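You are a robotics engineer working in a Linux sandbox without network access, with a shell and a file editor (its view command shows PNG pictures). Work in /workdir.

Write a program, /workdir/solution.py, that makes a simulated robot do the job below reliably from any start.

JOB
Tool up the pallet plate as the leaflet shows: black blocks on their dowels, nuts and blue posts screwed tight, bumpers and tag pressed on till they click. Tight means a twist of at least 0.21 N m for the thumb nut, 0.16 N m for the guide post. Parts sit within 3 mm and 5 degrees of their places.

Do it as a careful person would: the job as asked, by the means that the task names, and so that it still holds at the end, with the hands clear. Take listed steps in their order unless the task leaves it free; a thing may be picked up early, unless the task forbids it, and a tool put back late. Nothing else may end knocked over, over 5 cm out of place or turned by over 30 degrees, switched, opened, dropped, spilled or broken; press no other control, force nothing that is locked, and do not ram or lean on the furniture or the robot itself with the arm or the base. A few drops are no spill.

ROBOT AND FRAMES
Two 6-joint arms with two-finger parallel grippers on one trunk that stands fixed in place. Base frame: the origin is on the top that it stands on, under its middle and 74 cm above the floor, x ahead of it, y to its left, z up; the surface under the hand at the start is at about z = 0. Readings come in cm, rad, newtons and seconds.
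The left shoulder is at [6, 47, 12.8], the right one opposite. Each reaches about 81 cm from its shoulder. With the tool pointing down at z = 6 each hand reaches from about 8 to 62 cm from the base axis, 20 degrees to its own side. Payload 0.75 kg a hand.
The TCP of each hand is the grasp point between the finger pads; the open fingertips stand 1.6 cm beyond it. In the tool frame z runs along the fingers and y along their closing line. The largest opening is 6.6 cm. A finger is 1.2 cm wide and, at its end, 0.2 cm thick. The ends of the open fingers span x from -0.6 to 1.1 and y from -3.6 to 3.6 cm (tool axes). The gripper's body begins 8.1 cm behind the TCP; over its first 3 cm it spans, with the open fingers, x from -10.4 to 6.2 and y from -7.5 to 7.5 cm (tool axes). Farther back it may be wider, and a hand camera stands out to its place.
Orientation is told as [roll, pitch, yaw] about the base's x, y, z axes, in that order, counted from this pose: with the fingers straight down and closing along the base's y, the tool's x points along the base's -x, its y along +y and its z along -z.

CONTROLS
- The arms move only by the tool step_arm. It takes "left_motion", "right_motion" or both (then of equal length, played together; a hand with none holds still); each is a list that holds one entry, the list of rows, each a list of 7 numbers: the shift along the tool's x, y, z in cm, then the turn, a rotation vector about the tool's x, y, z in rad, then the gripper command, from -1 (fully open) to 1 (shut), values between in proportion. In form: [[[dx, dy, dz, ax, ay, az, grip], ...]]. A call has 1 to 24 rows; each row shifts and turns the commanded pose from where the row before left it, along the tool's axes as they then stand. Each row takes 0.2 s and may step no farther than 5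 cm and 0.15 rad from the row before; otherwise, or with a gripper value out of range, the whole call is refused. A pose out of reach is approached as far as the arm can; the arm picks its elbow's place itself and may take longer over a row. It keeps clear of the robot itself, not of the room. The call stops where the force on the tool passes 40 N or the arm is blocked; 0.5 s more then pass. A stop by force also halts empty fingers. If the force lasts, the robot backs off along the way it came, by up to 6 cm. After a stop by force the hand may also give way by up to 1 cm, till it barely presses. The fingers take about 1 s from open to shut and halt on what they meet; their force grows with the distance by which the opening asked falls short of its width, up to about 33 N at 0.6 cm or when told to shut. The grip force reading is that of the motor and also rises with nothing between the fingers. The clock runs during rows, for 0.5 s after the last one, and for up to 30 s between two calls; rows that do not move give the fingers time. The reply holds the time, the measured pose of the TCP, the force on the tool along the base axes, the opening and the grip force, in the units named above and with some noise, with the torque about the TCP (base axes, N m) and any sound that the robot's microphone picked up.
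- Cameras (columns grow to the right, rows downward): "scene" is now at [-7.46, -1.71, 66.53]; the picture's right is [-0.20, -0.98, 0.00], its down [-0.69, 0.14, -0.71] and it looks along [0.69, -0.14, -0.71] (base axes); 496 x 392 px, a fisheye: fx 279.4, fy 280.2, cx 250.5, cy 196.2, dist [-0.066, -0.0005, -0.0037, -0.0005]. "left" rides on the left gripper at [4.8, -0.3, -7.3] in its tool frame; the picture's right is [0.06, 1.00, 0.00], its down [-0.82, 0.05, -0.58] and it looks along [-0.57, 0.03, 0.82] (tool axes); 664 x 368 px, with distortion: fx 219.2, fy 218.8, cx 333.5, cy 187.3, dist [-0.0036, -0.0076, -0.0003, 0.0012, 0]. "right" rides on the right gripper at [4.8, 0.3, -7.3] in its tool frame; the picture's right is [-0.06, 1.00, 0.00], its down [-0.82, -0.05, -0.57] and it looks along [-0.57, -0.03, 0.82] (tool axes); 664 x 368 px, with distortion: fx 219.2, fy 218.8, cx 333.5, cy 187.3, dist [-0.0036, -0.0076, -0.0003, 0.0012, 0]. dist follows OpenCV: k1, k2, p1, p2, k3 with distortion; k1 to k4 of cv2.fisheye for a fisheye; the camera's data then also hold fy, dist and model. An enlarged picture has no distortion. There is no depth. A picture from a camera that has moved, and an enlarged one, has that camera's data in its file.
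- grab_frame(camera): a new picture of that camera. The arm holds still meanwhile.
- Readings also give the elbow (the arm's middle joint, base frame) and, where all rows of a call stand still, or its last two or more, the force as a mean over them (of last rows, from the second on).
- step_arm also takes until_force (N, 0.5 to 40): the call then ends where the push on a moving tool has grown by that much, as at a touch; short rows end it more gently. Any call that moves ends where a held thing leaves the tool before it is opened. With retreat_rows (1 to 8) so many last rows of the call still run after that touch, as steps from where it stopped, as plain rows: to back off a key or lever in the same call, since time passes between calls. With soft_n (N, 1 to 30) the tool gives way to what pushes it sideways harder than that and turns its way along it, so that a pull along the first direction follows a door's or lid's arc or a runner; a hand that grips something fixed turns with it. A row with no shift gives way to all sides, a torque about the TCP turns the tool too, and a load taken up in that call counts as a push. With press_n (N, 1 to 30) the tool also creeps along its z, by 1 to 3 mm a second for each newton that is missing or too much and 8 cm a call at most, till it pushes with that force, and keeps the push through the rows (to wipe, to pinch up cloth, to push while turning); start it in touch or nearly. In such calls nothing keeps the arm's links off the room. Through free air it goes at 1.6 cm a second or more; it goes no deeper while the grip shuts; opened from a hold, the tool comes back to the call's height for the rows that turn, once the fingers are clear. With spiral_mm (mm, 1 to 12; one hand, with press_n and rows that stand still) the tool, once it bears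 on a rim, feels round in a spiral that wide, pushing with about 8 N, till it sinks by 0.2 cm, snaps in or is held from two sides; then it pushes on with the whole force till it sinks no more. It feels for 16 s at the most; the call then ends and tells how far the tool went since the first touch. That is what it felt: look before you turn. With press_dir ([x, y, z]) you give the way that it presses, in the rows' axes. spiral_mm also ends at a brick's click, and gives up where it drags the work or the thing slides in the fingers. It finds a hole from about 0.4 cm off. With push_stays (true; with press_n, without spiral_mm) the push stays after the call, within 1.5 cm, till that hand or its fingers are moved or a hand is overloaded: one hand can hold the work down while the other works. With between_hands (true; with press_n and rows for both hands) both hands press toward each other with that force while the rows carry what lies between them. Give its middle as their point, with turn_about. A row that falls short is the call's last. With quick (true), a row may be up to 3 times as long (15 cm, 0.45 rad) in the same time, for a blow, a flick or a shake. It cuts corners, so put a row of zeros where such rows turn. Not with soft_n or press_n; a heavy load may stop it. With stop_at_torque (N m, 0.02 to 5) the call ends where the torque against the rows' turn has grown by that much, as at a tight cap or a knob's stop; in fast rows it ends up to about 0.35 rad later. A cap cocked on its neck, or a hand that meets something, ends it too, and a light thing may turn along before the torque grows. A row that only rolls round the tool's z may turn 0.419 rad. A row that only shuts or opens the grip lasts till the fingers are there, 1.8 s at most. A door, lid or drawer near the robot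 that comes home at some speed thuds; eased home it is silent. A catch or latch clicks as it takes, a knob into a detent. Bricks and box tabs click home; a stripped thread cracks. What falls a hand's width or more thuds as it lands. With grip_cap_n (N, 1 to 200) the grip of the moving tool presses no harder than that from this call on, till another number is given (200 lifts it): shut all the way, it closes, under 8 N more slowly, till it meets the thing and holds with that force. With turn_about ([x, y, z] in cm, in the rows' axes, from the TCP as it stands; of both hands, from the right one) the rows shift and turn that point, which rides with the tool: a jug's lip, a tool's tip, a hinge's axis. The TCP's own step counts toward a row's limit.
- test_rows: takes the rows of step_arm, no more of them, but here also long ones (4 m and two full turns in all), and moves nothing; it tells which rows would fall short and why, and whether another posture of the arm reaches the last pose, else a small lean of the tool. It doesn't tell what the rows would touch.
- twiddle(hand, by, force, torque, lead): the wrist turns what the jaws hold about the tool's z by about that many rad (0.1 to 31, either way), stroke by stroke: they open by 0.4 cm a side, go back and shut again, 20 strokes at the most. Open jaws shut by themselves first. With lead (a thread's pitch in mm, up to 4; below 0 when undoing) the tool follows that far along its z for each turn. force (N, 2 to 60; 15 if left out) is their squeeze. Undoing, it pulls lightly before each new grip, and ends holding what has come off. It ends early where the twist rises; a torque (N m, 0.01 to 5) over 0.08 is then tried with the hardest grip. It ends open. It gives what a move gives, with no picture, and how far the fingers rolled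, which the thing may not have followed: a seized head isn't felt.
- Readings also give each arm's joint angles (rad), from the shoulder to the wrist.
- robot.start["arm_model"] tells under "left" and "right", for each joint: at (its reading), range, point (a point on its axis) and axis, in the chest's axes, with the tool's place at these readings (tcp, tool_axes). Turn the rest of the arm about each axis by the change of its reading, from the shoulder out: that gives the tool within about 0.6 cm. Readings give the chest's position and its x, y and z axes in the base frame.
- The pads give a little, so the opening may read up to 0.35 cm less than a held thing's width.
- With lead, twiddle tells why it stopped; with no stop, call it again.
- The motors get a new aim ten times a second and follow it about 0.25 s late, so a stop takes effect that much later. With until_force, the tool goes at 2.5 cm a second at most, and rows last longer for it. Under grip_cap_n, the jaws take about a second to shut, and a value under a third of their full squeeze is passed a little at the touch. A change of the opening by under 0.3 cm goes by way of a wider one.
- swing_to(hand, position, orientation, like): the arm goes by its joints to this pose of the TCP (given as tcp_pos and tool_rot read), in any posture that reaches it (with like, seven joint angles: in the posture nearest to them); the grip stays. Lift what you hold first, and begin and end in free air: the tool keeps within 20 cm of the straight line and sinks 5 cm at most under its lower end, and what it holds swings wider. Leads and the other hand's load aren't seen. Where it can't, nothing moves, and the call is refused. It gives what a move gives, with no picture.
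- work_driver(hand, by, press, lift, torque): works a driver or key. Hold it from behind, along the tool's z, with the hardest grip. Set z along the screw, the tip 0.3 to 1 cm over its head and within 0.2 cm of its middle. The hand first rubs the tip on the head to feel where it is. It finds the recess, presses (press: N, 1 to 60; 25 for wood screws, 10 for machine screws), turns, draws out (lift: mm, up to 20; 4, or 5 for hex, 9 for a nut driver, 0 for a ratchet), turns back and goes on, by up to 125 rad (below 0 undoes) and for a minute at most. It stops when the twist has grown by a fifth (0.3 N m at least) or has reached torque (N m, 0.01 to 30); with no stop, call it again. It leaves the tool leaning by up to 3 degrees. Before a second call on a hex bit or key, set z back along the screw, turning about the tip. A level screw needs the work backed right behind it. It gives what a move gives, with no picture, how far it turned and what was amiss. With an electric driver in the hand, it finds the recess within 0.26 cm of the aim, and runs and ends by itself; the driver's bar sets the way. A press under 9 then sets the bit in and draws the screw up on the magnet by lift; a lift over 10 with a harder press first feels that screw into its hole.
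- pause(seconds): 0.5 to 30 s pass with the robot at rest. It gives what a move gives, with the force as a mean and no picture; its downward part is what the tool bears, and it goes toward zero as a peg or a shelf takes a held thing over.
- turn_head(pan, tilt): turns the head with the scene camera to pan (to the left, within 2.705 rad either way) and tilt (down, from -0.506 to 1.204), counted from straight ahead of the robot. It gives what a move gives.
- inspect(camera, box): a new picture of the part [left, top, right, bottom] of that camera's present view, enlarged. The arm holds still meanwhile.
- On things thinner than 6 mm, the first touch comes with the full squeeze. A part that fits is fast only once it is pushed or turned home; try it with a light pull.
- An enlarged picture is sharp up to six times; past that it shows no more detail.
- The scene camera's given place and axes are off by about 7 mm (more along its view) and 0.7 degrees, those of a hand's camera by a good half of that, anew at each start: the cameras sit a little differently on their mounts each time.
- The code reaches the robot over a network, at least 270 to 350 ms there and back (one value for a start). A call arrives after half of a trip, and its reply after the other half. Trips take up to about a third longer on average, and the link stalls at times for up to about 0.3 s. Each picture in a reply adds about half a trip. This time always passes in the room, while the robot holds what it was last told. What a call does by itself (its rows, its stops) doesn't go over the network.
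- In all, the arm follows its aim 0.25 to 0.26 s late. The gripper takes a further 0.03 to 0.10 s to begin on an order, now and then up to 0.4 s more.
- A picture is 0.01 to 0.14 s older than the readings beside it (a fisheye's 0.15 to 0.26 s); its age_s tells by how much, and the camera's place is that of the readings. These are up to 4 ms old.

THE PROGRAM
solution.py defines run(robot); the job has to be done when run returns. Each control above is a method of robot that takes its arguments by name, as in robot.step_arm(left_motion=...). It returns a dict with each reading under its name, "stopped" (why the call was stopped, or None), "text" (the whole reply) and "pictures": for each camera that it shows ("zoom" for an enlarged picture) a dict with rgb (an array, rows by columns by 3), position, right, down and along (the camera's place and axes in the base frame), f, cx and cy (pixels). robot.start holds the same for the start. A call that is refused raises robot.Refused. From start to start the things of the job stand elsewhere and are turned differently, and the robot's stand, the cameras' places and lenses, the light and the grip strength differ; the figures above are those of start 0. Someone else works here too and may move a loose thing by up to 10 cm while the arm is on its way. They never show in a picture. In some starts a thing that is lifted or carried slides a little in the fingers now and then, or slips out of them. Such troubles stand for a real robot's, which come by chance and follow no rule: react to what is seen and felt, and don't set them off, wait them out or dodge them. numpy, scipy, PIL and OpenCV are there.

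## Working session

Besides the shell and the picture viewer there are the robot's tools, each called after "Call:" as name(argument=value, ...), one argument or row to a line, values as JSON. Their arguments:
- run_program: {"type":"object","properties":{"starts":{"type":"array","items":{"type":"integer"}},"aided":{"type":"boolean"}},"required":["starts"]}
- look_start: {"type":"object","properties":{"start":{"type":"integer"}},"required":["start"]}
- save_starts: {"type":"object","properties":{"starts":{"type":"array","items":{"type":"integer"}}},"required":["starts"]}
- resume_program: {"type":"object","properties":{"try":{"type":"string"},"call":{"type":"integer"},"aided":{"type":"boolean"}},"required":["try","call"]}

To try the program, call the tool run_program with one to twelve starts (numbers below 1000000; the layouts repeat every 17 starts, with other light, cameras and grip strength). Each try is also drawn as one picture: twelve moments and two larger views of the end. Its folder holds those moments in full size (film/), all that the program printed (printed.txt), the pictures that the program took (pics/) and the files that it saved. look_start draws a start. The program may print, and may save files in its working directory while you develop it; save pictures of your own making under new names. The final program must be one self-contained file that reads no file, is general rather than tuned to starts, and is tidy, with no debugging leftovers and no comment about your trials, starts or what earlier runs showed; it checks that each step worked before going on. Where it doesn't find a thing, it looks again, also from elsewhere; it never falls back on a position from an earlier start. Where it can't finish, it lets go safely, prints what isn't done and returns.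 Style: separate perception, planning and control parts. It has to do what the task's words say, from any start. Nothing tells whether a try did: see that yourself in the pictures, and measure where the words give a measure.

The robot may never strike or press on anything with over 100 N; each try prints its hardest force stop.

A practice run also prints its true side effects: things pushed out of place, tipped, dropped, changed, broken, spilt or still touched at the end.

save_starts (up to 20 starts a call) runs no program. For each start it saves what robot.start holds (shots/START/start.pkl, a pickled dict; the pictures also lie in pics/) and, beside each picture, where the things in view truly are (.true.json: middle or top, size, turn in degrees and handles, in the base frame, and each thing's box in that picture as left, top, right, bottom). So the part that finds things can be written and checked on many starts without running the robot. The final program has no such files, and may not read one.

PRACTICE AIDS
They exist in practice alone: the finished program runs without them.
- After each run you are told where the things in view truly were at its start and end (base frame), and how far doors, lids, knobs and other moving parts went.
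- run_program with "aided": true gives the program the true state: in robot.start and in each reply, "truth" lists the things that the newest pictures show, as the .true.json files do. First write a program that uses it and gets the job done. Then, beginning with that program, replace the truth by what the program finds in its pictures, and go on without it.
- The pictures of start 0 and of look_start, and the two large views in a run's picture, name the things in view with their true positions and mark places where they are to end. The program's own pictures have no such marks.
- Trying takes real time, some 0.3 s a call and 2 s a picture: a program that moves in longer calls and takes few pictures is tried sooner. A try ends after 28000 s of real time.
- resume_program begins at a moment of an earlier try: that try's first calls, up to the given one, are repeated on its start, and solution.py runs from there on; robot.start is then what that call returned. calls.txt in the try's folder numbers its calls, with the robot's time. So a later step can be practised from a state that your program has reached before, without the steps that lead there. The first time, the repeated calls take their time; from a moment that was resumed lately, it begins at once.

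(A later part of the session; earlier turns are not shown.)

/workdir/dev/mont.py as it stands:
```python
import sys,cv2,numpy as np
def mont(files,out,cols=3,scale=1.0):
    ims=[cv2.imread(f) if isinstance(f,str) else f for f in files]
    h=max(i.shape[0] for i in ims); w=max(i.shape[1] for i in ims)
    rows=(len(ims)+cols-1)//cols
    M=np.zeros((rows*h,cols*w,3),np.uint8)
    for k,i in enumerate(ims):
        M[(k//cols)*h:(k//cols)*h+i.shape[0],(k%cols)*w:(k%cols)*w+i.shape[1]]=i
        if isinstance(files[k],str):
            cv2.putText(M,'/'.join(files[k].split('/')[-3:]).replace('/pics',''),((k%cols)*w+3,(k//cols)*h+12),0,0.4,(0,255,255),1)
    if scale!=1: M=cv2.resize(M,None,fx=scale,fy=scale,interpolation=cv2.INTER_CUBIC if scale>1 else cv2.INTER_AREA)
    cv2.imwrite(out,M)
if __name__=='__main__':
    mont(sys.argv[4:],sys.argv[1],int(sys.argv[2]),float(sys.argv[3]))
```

View /workdir/view/a.png

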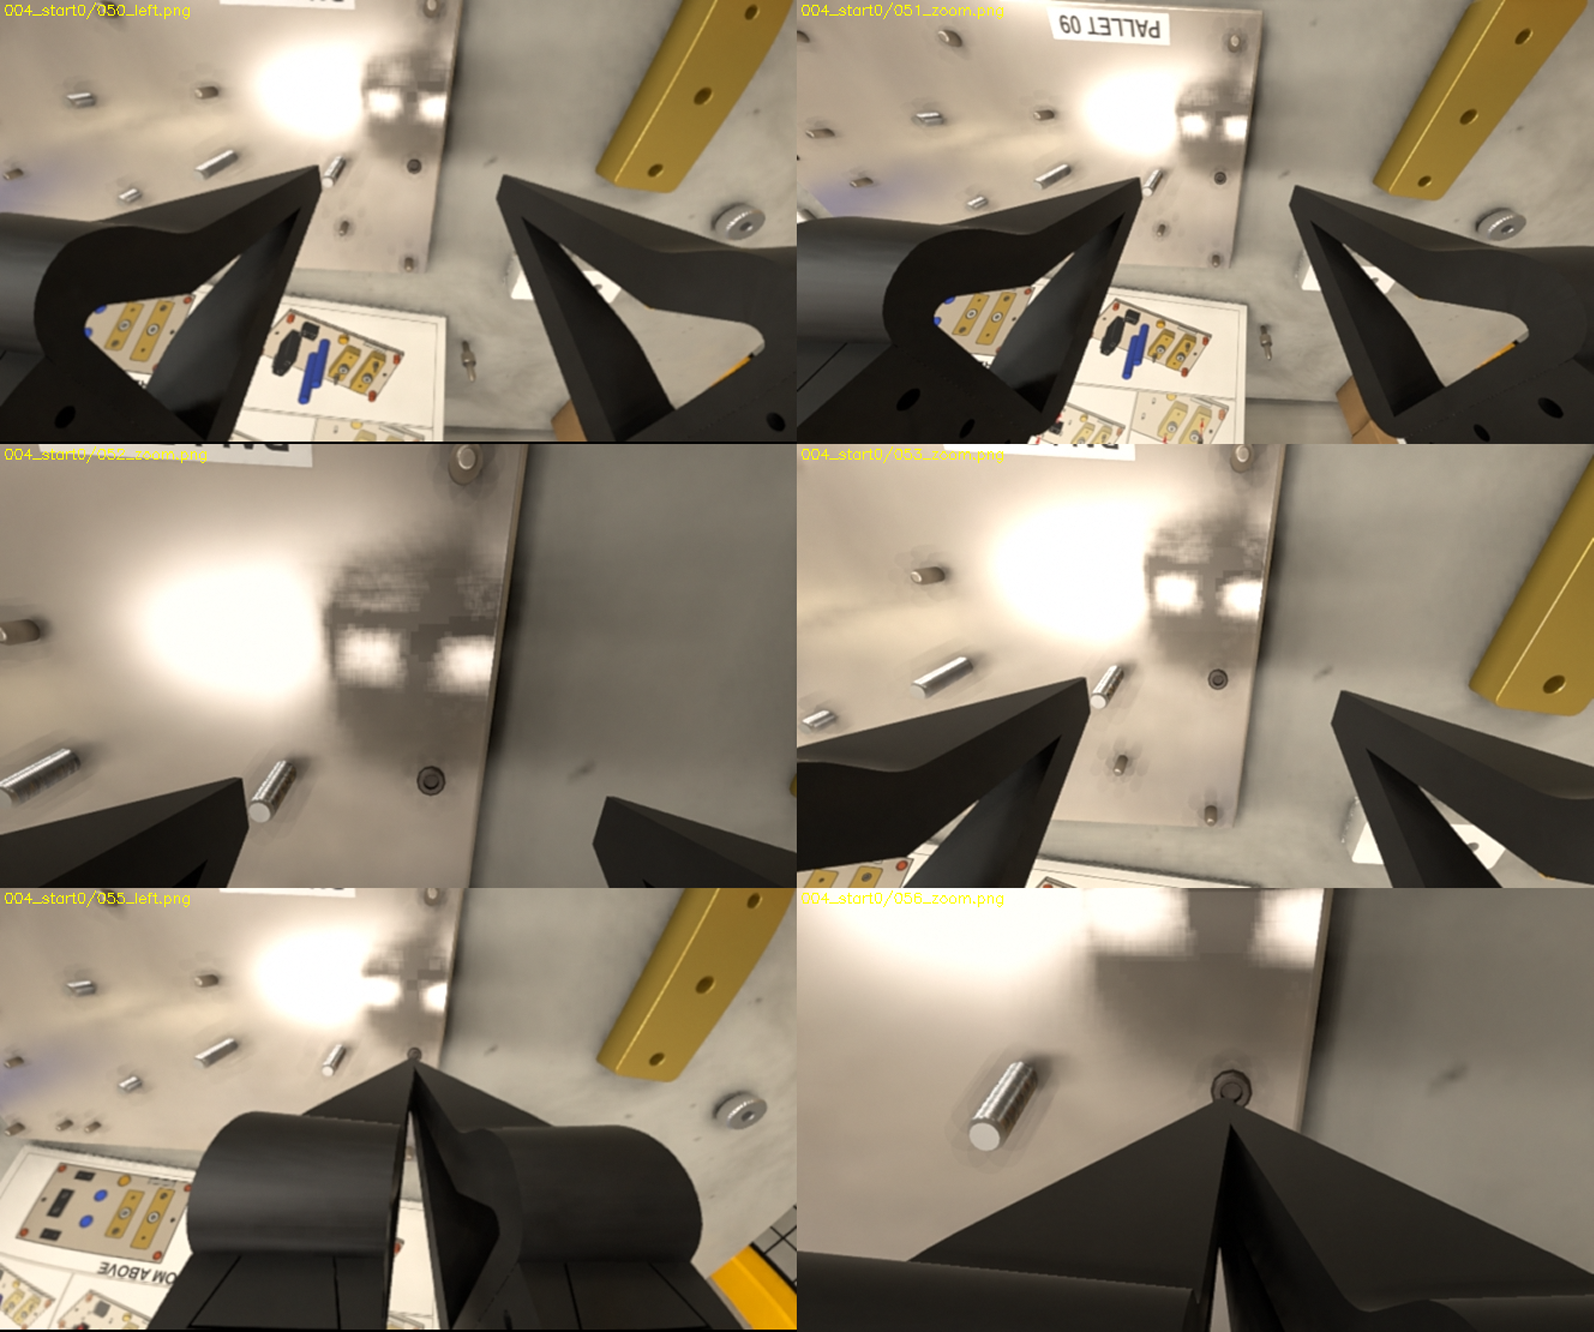

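```bash
cd /workdir
cat > solution.py <<'E'
import numpy as np, pickle, time, os
def run(robot):
    log=[('start',robot.start)]
    def rec(tag,r):
        log.append((tag,r)); return r
    rng=np.random.default_rng(1)
    park={'left':[30,52,30],'right':[30,-52,30]}
    for h in park: rec('park',robot.swing_to(hand=h,position=park[h],orientation=[0,0,0]))
    for pan,tilt in ((0,1.0),(0.65,0.95),(-0.65,0.95)):
        rec('head',robot.turn_head(pan=pan,tilt=tilt))
        rec('scene',robot.inspect(camera='scene',box=[130,76,370,316]))
        rec('scene',robot.inspect(camera='scene',box=[170,116,330,276]))
    rec('head',robot.turn_head(pan=0,tilt=1.05))
    for box in ([165,150,260,245],[240,150,335,245]):
        rec('scene',robot.inspect(camera='scene',box=box))
    for h,s in (('left',1),('right',-1)):
        poses=[(26,8,17,0,0,0),(26,2,17,0,0,-50),(30,14,17,0,0,-90),(24,14,16,0,0,-30),(30,4,16,0,0,40),(26,10,9,0,0,0),(28,2,9,0,0,-40),(29,10,9,0,0,-90),(29,8,9,0,0,60),(26,8,17,0,0,0),(30,22,20,0,0,-90),(16,10,18,0,0,0),(16,22,20,0,0,-50),(26,8,17,10,0,0),(26,8,17,0,-12,0),(26,8,17,0,0,0)]
        for x,y,z,a,b,c in poses:
            try:
                rec(('swing',h,(x,s*y,z,s*a,b,s*c)),robot.swing_to(hand=h,position=[x,s*y,z],orientation=list(np.radians([s*a,b,s*c]))))
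            except robot.Refused as e:
                print('refused',e); continue
            rec(h,robot.inspect(camera=h,box=[60,0,604,300]))
        rec(h+'_tips',robot.inspect(camera=h,box=[230,100,450,200]))
        rec('scene',robot.inspect(camera='scene',box=[130,56,370,296]))
        rec('park',robot.swing_to(hand=h,position=park[h],orientation=[0,0,0]))
    pickle.dump(log,open('log.pkl','wb'))
E
```

```text
(no output)
```

Call:
run_program(
  starts=[0,1,3,5],
  aided=true,
)

```text
start 0: the program ran to its end; ended at 99 s after 84 calls; force stops 0; side effects: none; picture: runs/005_start0/film.png
truly, at the start (base frame, cm): long nest bar middle [11.1, -3.2, 1.1], turned -165.0 degrees; locating pin middle [11.9, 34.6, 2.2], turned 131.0 degrees; low stop block middle [19.8, -51.9, 1.8], turned 21.0 degrees; short nest bar middle [24.2, 27.8, 1.1], turned -94.0 degrees; locating pin middle [50.7, 19.7, 2.2], turned -44.0 degrees; low stop block middle [29.0, -49.3, 1.8], turned -167.0 degrees; tall rest block middle [14.8, -19.4, 4.8], turned 83.0 degrees; thumb nut middle [13.6, 21.6, 0.8], turned 3.0 degrees; thumb nut middle [32.7, 37.8, 0.8], turned 32.0 degrees; guide post middle [37.5, -30.4, 7.7], turned -90.0 degrees; guide post middle [37.5, -37.6, 7.7], turned -90.0 degrees; corner bumper middle [26.0, -36.5, 1.0], turned 146.0 degrees; corner bumper middle [20.8, -28.0, 1.0], turned -56.0 degrees; corner bumper middle [29.4, -27.1, 1.0], turned -55.0 degrees; data tag middle [41.1, 36.3, 0.6], turned 96.0 degrees; leaflet middle [52.8, -5.3, 13.3], turned -97.0 degrees
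truly, at the end (base frame, cm): long nest bar middle [11.1, -3.2, 1.1], turned -165.0 degrees; locating pin middle [11.9, 34.6, 2.2], turned 131.0 degrees; low stop block middle [19.8, -51.9, 1.8], turned 21.0 degrees; short nest bar middle [24.2, 27.8, 1.1], turned -94.0 degrees; locating pin middle [50.7, 19.7, 2.2], turned -44.0 degrees; low stop block middle [29.0, -49.3, 1.8], turned -167.0 degrees; tall rest block middle [14.8, -19.4, 4.8], turned 83.0 degrees; thumb nut middle [13.6, 21.6, 0.8], turned 3.0 degrees; thumb nut middle [32.7, 37.8, 0.8], turned 32.0 degrees; guide post middle [37.5, -30.4, 7.7], turned -90.0 degrees; guide post middle [37.5, -37.6, 7.7], turned -90.0 degrees; corner bumper middle [26.0, -36.5, 1.0], turned 146.0 degrees; corner bumper middle [20.8, -28.0, 1.0], turned -56.0 degrees; corner bumper middle [29.4, -27.1, 1.0], turned -55.0 degrees; corner bumper middle [52.7, -32.0, 1.0], turned 134.0 degrees; data tag middle [41.1, 36.3, 0.6], turned 96.0 degrees

start 1: the program ran to its end; ended at 95 s after 84 calls; force stops 0; side effects: none; picture: runs/005_start1/film.png
truly, at the start (base frame, cm): long nest bar middle [19.2, 24.6, 1.1], turned -65.0 degrees; locating pin middle [36.1, 23.2, 2.2], turned -65.0 degrees; low stop block middle [11.9, -18.5, 1.8], turned -125.0 degrees; short nest bar middle [29.4, 37.5, 1.1], turned 148.0 degrees; low stop block middle [29.3, -33.2, 1.8], turned 109.0 degrees; tall rest block middle [20.0, -40.9, 4.8], turned -156.0 degrees; thumb nut middle [11.6, 7.5, 0.8], turned 0.0 degrees; thumb nut middle [51.6, 39.1, 0.8], turned 62.0 degrees; guide post middle [37.5, -25.4, 7.7], turned -90.0 degrees; guide post middle [37.5, -32.6, 7.7], turned -90.0 degrees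; corner bumper middle [17.3, -27.5, 1.0], turned -74.0 degrees; corner bumper middle [43.9, -21.0, 1.0], turned 145.0 degrees; corner bumper middle [7.4, -25.5, 1.0], turned -155.0 degrees; corner bumper middle [46.0, -36.6, 1.0], turned 24.0 degrees; data tag middle [19.2, 38.0, 0.6], turned -39.0 degrees; leaflet middle [58.6, 1.4, 13.3], turned -93.0 degrees
truly, at the end (base frame, cm): long nest bar middle [19.2, 24.6, 1.1], turned -65.0 degrees; locating pin middle [36.1, 23.2, 2.2], turned -65.0 degrees; low stop block middle [11.9, -18.5, 1.8], turned -125.0 degrees; short nest bar middle [29.4, 37.5, 1.1], turned 148.0 degrees; locating pin middle [16.0, 5.8, 2.2], turned 138.0 degrees; low stop block middle [29.3, -33.2, 1.8], turned 109.0 degrees; tall rest block middle [20.0, -40.9, 4.8], turned -156.0 degrees; thumb nut middle [11.6, 7.5, 0.8], turned 0.0 degrees; thumb nut middle [51.6, 39.1, 0.8], turned 62.0 degrees; guide post middle [37.5, -25.4, 7.7], turned -90.0 degrees; guide post middle [37.5, -32.6, 7.7], turned -90.0 degrees; corner bumper middle [17.3, -27.5, 1.0], turned -74.0 degrees; corner bumper middle [43.9, -21.0, 1.0], turned 145.0 degrees; corner bumper middle [7.4, -25.5, 1.0], turned -155.0 degrees; corner bumper middle [46.0, -36.6, 1.0], turned 24.0 degrees; data tag middle [19.2, 38.0, 0.6], turned -39.0 degrees

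start 3: the program ran to its end; ended at 102 s after 84 calls; force stops 0; side effects: none; picture: runs/005_start3/film.png
truly, at the start (base frame, cm): long nest bar middle [22.5, 34.7, 1.1], turned -38.0 degrees; low stop block middle [37.1, -45.0, 1.8], turned -91.0 degrees; short nest bar middle [23.3, 55.1, 1.1], turned 77.0 degrees; locating pin middle [32.3, 33.6, 2.2], turned 93.0 degrees; low stop block middle [30.8, -22.8, 1.8], turned 54.0 degrees; tall rest block middle [14.5, -15.0, 4.8], turned 63.0 degrees; thumb nut middle [50.4, 26.7, 0.8], turned -136.0 degrees; thumb nut middle [7.4, 28.4, 0.8], turned 105.0 degrees; guide post middle [37.5, -20.4, 7.7], turned -90.0 degrees; guide post middle [37.5, -27.6, 7.7], turned -90.0 degrees; corner bumper middle [10.7, 2.9, 1.0], turned -133.0 degrees; corner bumper middle [10.8, -30.4, 1.0], turned -123.0 degrees; corner bumper middle [25.1, -25.7, 1.0], turned 132.0 degrees; corner bumper middle [18.9, -42.2, 1.0], turned -147.0 degrees; data tag middle [52.9, 40.2, 0.6], turned 159.0 degrees; leaflet middle [58.6, -0.9, 13.3], turned -85.0 degrees
truly, at the end (base frame, cm): long nest bar middle [22.5, 34.7, 1.1], turned -38.0 degrees; locating pin middle [8.5, 8.5, 2.2], turned 155.0 degrees; low stop block middle [37.1, -45.0, 1.8], turned -91.0 degrees; short nest bar middle [23.3, 55.1, 1.1], turned 77.0 degrees; locating pin middle [32.3, 33.6, 2.2], turned 93.0 degrees; low stop block middle [30.8, -22.8, 1.8], turned 54.0 degrees; tall rest block middle [14.5, -15.0, 4.8], turned 63.0 degrees; thumb nut middle [50.4, 26.7, 0.8], turned -136.0 degrees; thumb nut middle [7.4, 28.4, 0.8], turned 105.0 degrees; guide post middle [37.5, -20.4, 7.7], turned -90.0 degrees; guide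 post middle [37.5, -27.6, 7.7], turned -90.0 degrees; corner bumper middle [10.7, 2.9, 1.0], turned -133.0 degrees; corner bumper middle [10.8, -30.4, 1.0], turned -123.0 degrees; corner bumper middle [25.1, -25.7, 1.0], turned 132.0 degrees; corner bumper middle [18.9, -42.2, 1.0], turned -147.0 degrees; data tag middle [52.9, 40.2, 0.6], turned 159.0 degrees

start 5: the program ran to its end; ended at 99 s after 84 calls; force stops 0; side effects: none; picture: runs/005_start5/film.png
truly, at the start (base frame, cm): long nest bar middle [6.5, 14.7, 1.1], turned 94.0 degrees; locating pin middle [43.4, 17.9, 2.2], turned 127.0 degrees; low stop block middle [10.1, -11.9, 1.8], turned -147.0 degrees; short nest bar middle [16.5, 34.7, 1.1], turned -137.0 degrees; locating pin middle [24.8, 29.9, 2.2], turned -108.0 degrees; low stop block middle [42.3, -9.2, 1.8], turned -10.0 degrees; tall rest block middle [51.8, -34.8, 4.8], turned -71.0 degrees; thumb nut middle [26.4, 48.1, 0.8], turned 75.0 degrees; thumb nut middle [49.4, 44.3, 0.8], turned -61.0 degrees; guide post middle [37.5, -20.4, 7.7], turned -90.0 degrees; guide post middle [37.5, -27.6, 7.7], turned -90.0 degrees; corner bumper middle [20.9, -36.4, 1.0], turned 66.0 degrees; corner bumper middle [25.9, -42.4, 1.0], turned 37.0 degrees; corner bumper middle [37.4, -34.5, 1.0], turned -169.0 degrees; corner bumper middle [43.7, -49.3, 1.0], turned 66.0 degrees; data tag middle [47.6, 30.0, 0.6], turned 5.0 degrees
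truly, at the end (base frame, cm): long nest bar middle [6.5, 14.7, 1.1], turned 94.0 degrees; locating pin middle [43.4, 17.9, 2.2], turned 127.0 degrees; low stop block middle [10.1, -11.9, 1.8], turned -147.0 degrees; short nest bar middle [16.5, 34.7, 1.1], turned -137.0 degrees; locating pin middle [24.8, 29.9, 2.2], turned -108.0 degrees; low stop block middle [42.3, -9.2, 1.8], turned -10.0 degrees; tall rest block middle [51.8, -34.8, 4.8], turned -71.0 degrees; thumb nut middle [26.4, 48.1, 0.8], turned 75.0 degrees; thumb nut middle [49.4, 44.3, 0.8], turned -61.0 degrees; guide post middle [37.5, -20.4, 7.7], turned -90.0 degrees; guide post middle [37.5, -27.6, 7.7], turned -90.0 degrees; corner bumper middle [20.9, -36.4, 1.0], turned 66.0 degrees; corner bumper middle [25.9, -42.4, 1.0], turned 37.0 degrees; corner bumper middle [37.4, -34.5, 1.0], turned -169.0 degrees; corner bumper middle [43.7, -49.3, 1.0], turned 66.0 degrees; data tag middle [47.6, 30.0, 0.6], turned 5.0 degrees
```

```bash
cd /workdir; ls -la --time-style=full-iso runs/*/log.pkl runs/*/solution.py
```

```text
-rw-r--r-- 1 agent agent      529 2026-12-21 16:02:19.386988411 +0000 runs/003_start0/solution.py
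-rw-r--r-- 1 agent agent  5352664 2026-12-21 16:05:44.951497774 +0000 runs/004_start0/log.pkl
-rw-r--r-- 1 agent agent     1923 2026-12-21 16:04:44.125491559 +0000 runs/004_start0/solution.py
-rw-r--r-- 1 agent agent 34784378 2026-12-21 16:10:34.323507747 +0000 runs/005_start0/log.pkl
-rw-r--r-- 1 agent agent     1667 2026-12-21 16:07:56.532996992 +0000 runs/005_start0/solution.py
-rw-r--r-- 1 agent agent 34784583 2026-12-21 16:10:36.567507824 +0000 runs/005_start1/log.pkl
-rw-r--r-- 1 agent agent     1667 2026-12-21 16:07:56.484790974 +0000 runs/005_start1/solution.py
-rw-r--r-- 1 agent agent 34784722 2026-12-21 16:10:32.643507689 +0000 runs/005_start3/log.pkl
-rw-r--r-- 1 agent agent     1667 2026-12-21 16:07:50.209881343 +0000 runs/005_start3/solution.py
-rw-r--r-- 1 agent agent 34785119 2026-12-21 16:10:33.171507707 +0000 runs/005_start5/log.pkl
-rw-r--r-- 1 agent agent     1667 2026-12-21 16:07:49.943214918 +0000 runs/005_start5/solution.py
```

```bash
cd /workdir; cat > dev/util.py <<'E'
import pickle,numpy as np,cv2,sys,glob
sys.path.insert(0,'/workdir/dev')
from mont import mont
np.set_printoptions(precision=3,suppress=True,linewidth=170)
def bgr(p): return np.ascontiguousarray(p['rgb'][:,:,::-1])
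def load(run): return pickle.load(open(f'/workdir/runs/{run}/log.pkl','rb'))
E
python3 - <<'E'
import sys; sys.path.insert(0,'dev')
from util import *
L=load('005_start1')
mont([bgr(r['pictures']['zoom']) for t,r in L if t=='scene'][:9],'view/a.png',3,1)
mont([bgr(r['pictures']['zoom']) for t,r in L if t in('right',)][:12],'view/b.png',3,0.8)
E
```

```text
(no output)
```

View /workdir/view/a.png

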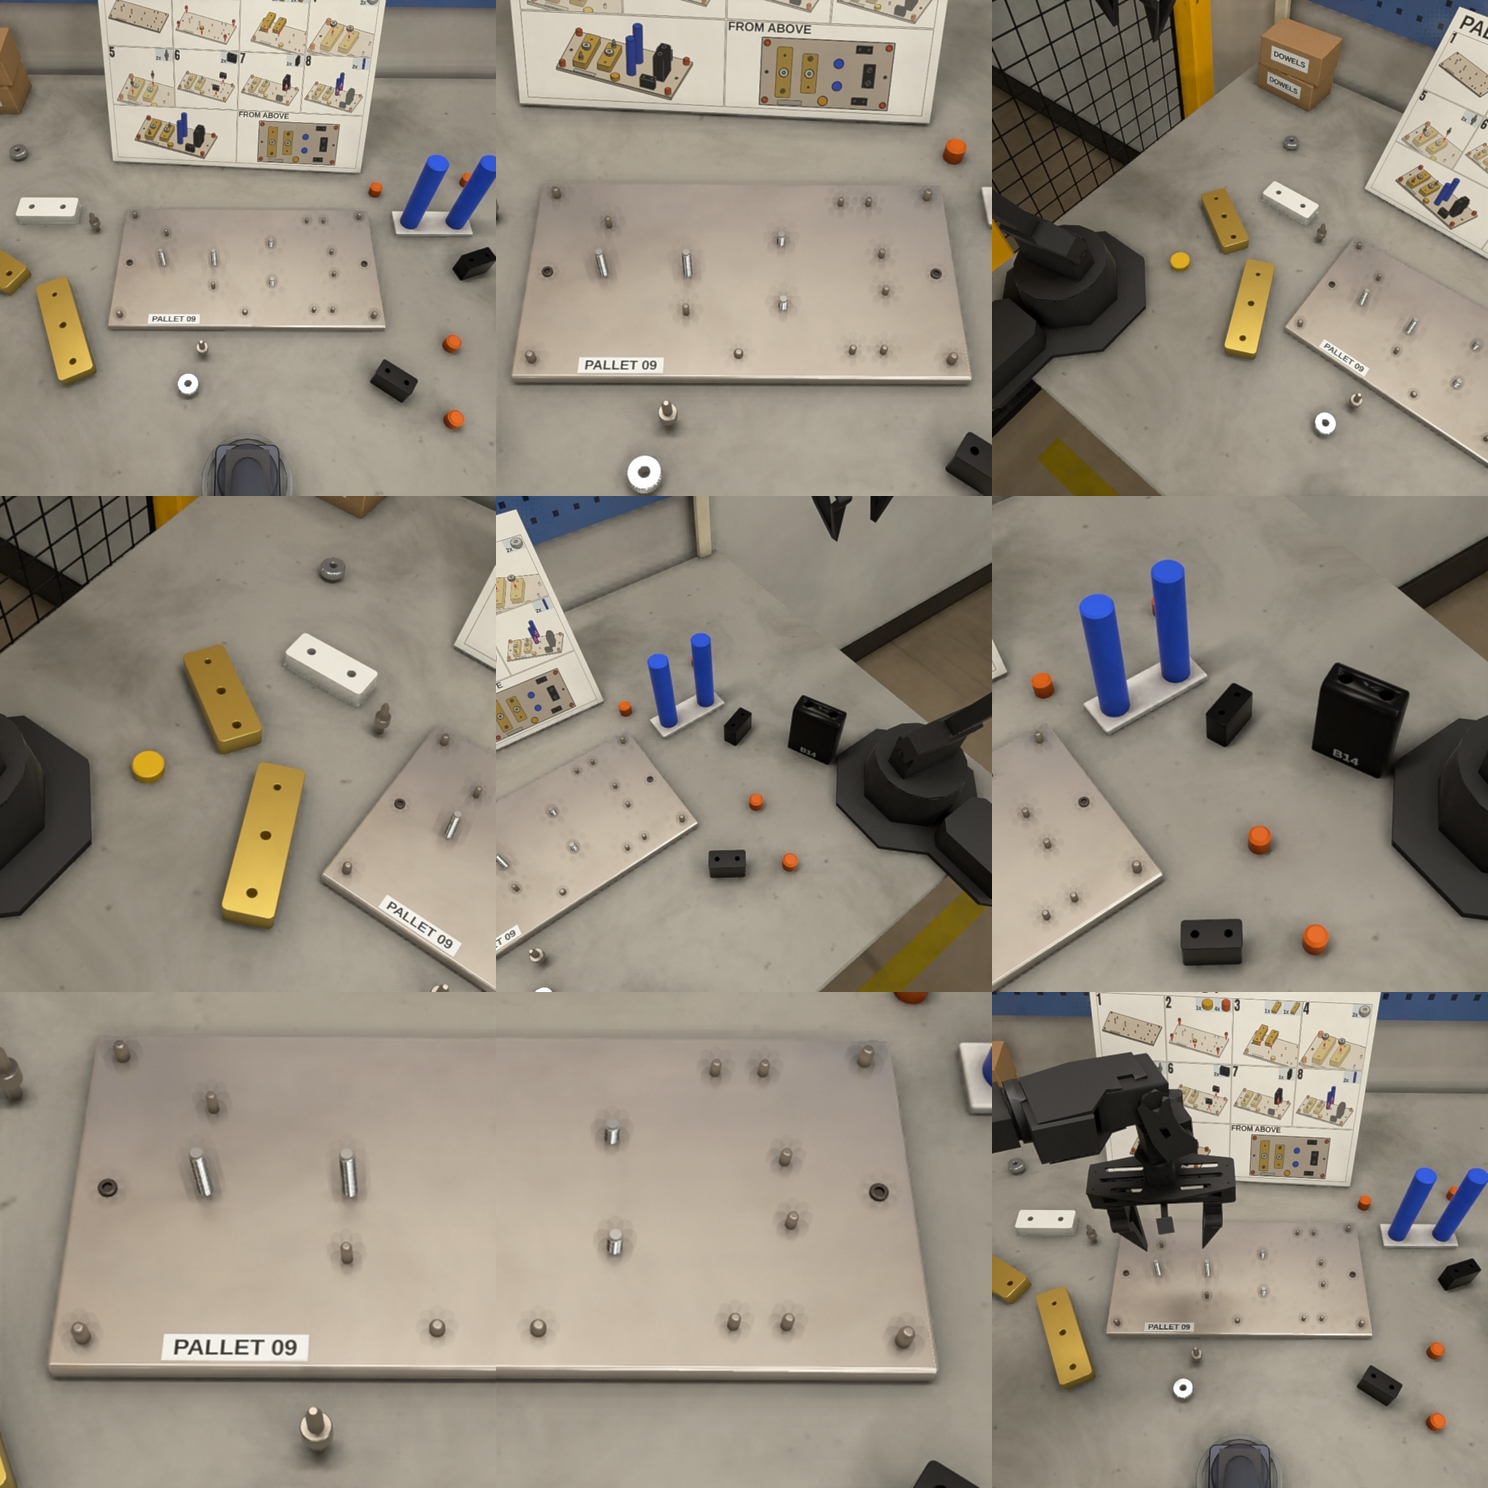

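View /workdir/view/b.png

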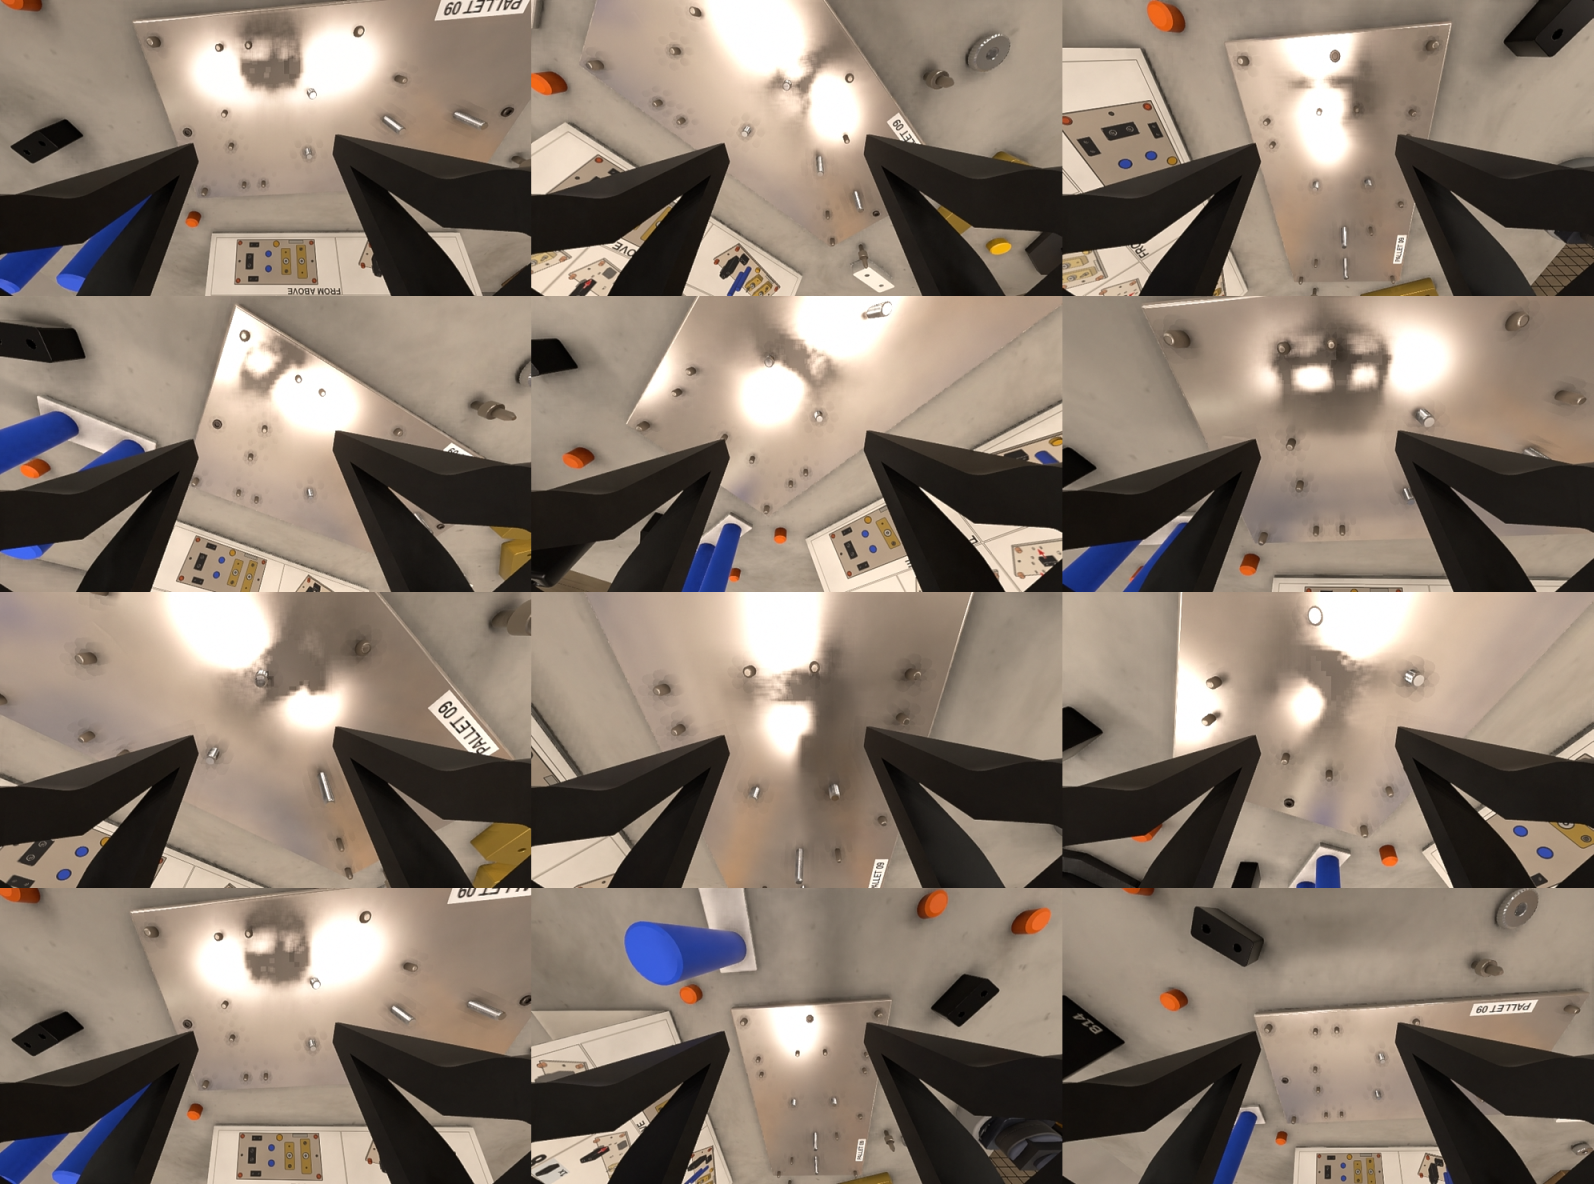

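```bash
cd /workdir; python3 - <<'E'
import sys; sys.path.insert(0,'dev')
from util import *
L=load('005_start1')
S=[r['pictures']['zoom'] for t,r in L if t=='scene']
def bp(p,uv,z):
    d=p['along']+p['right']*(uv[0]-p['cx'])/p['f']+p['down']*(uv[1]-p['cy'])/p['f']
    return p['position']+d*(z-p['position'][2])/d[2]
A,B=S[6],S[7]
pts={'cornerNL':(0,(49,1365)),'cornerFL':(0,(97,1035)),'cornerNR':(1,(937,1368)),'cornerFR':(1,(882,1040)),
'bNL':(0,(82,1338)),'bFL':(0,(122,1057)),'bNR':(1,(904,1341)),'bFR':(1,(865,1060)),'tag':(0,(437,1331)),'tag2':(1,(538,1331)),
'studL':(0,(205,1191)),'studS':(0,(349,1192)),'dL':(0,(213,1108)),'dS':(0,(346,1257)),'scrL':(0,(107,1188)),'scrR':(1,(878,1192)),
'pF':(1,(611,1139)),'pN':(1,(615,1248)),'lF1':(1,(715,1072)),'lF2':(1,(763,1072)),'lN1':(1,(733,1326)),'lN2':(1,(787,1326)),'tF':(1,(784,1161)),'tN':(1,(791,1225)),
'lab1':(0,(164,1334)),'lab2':(0,(309,1335)),'lab3':(0,(307,1361)),'lab4':(0,(161,1361))}
W={k:bp((A,B)[i],(u-496*i,v-992),1.2) for k,(i,(u,v)) in pts.items()}
c=np.mean([W[k] for k in('bNL','bFL','bNR','bFR')],0)
ey=(W['bNL']+W['bFL']-W['bNR']-W['bFR']); ey/=np.linalg.norm(ey); ex=np.cross(ey,[0,0,1])
print(c,ex)
for k,w in W.items(): print(k,np.round([(w-c)@ex,(w-c)@ey],2))
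import json
for s in range(17):
    T=json.load(open(f'shots/{s}/pics/000_scene.true.json'))['things']
    d=pickle.load(open(f'shots/{s}/start.pkl','rb'))
    print(s,[ (t['centre'][:2],t['yaw']) for t in T if t['name'] in('leaflet','guide post')], d['pictures']['scene']['position'], d['pictures']['scene']['f'], d['pictures']['left']['f'])
E
```

```text
[29.87   0.293  1.2  ] [ 1.    -0.005  0.   ]
cornerNL [-10.25  19.47]
cornerFL [10.31 19.78]
cornerNR [-10.21 -19.59]
cornerFR [ 10.16 -19.18]
bNL [-8.76 18.04]
bFL [ 8.76 18.16]
bNR [ -8.74 -18.14]
bFR [  8.74 -18.06]
tag [-8.28  0.22]
tag2 [-8.28  0.22]
studL [-0.08 12.66]
studS [-0.1   4.98]
dL [ 5.29 12.71]
dS [-4.05  4.98]
scrL [ 0.08 17.91]
scrR [  0.01 -17.82]
pF [ 3.33 -3.65]
pN [-3.47 -3.75]
lF1 [ 7.86 -9.56]
lF2 [  7.88 -12.25]
lN1 [-7.95 -9.61]
lN2 [ -7.94 -12.34]
tF [  1.95 -12.96]
tN [ -2.04 -13.02]
lab1 [-8.52 13.95]
lab2 [-8.54  6.65]
lab3 [-9.97  6.67]
lab4 [-10.01  13.94]
0 [([37.5, -30.4], -90.0), ([37.5, -37.6], -90.0), ([52.8, -5.3], -97.0)] [-7.46 -1.71 66.53] 279.4 219.2
1 [([37.5, -25.4], -90.0), ([37.5, -32.6], -90.0), ([58.6, 1.4], -93.0)] [-8.94 -1.84 64.68] 279.4 219.2
2 [([32.5, -20.4], -90.0), ([32.5, -27.6], -90.0)] [-7.36 -1.02 66.51] 279.4 219.2
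3 [([37.5, -20.4], -90.0), ([37.5, -27.6], -90.0), ([58.6, -0.9], -85.0)] [-8.71  2.87 65.28] 279.4 219.2
4 [([37.5, -20.4], -90.0), ([37.5, -27.6], -90.0), ([56.5, -3.4], -84.0)] [-8.3   2.53 65.62] 279.4 219.2
5 [([37.5, -20.4], -90.0), ([37.5, -27.6], -90.0)] [-10.27   1.33  63.46] 279.4 219.2
6 [([37.5, -20.4], -90.0), ([37.5, -27.6], -90.0)] [-7.82  4.34 67.61] 279.4 219.2
7 [([37.5, -30.4], -90.0), ([37.5, -37.6], -90.0), ([57.0, 1.2], -94.0)] [-7.13 -1.   66.48] 279.4 219.2
8 [([32.5, -30.4], -90.0), ([32.5, -37.6], -90.0)] [-9.43 -2.6  64.44] 279.4 219.2
9 [([37.5, -30.4], -90.0), ([37.5, -37.6], -90.0)] [-8.42  0.09 64.98] 279.4 219.2
10 [([37.5, -30.4], -90.0), ([37.5, -37.6], -90.0), ([58.0, -6.0], -91.0)] [-8.02 -2.46 65.96] 279.4 219.2
11 [([37.5, -20.4], -90.0), ([37.5, -27.6], -90.0)] [-8.78 -0.   64.59] 279.4 219.2
12 [([37.5, -30.4], -90.0), ([37.5, -37.6], -90.0)] [-8.61 -0.07 64.77] 279.4 219.2
13 [([37.5, -20.4], -90.0), ([37.5, -27.6], -90.0), ([57.5, -0.3], -87.0)] [-9.8   2.21 64.01] 279.4 219.2
14 [([37.5, -30.4], -90.0), ([37.5, -37.6], -90.0)] [-8.43 -2.34 65.39] 279.4 219.2
15 [([37.5, -25.4], -90.0), ([37.5, -32.6], -90.0)] [-9.27  1.06 64.2 ] 279.4 219.2
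16 [([37.5, -20.4], -90.0), ([37.5, -27.6], -90.0), ([61.0, 4.6], -91.0)] [-10.19   0.98  63.46] 279.4 219.2
```

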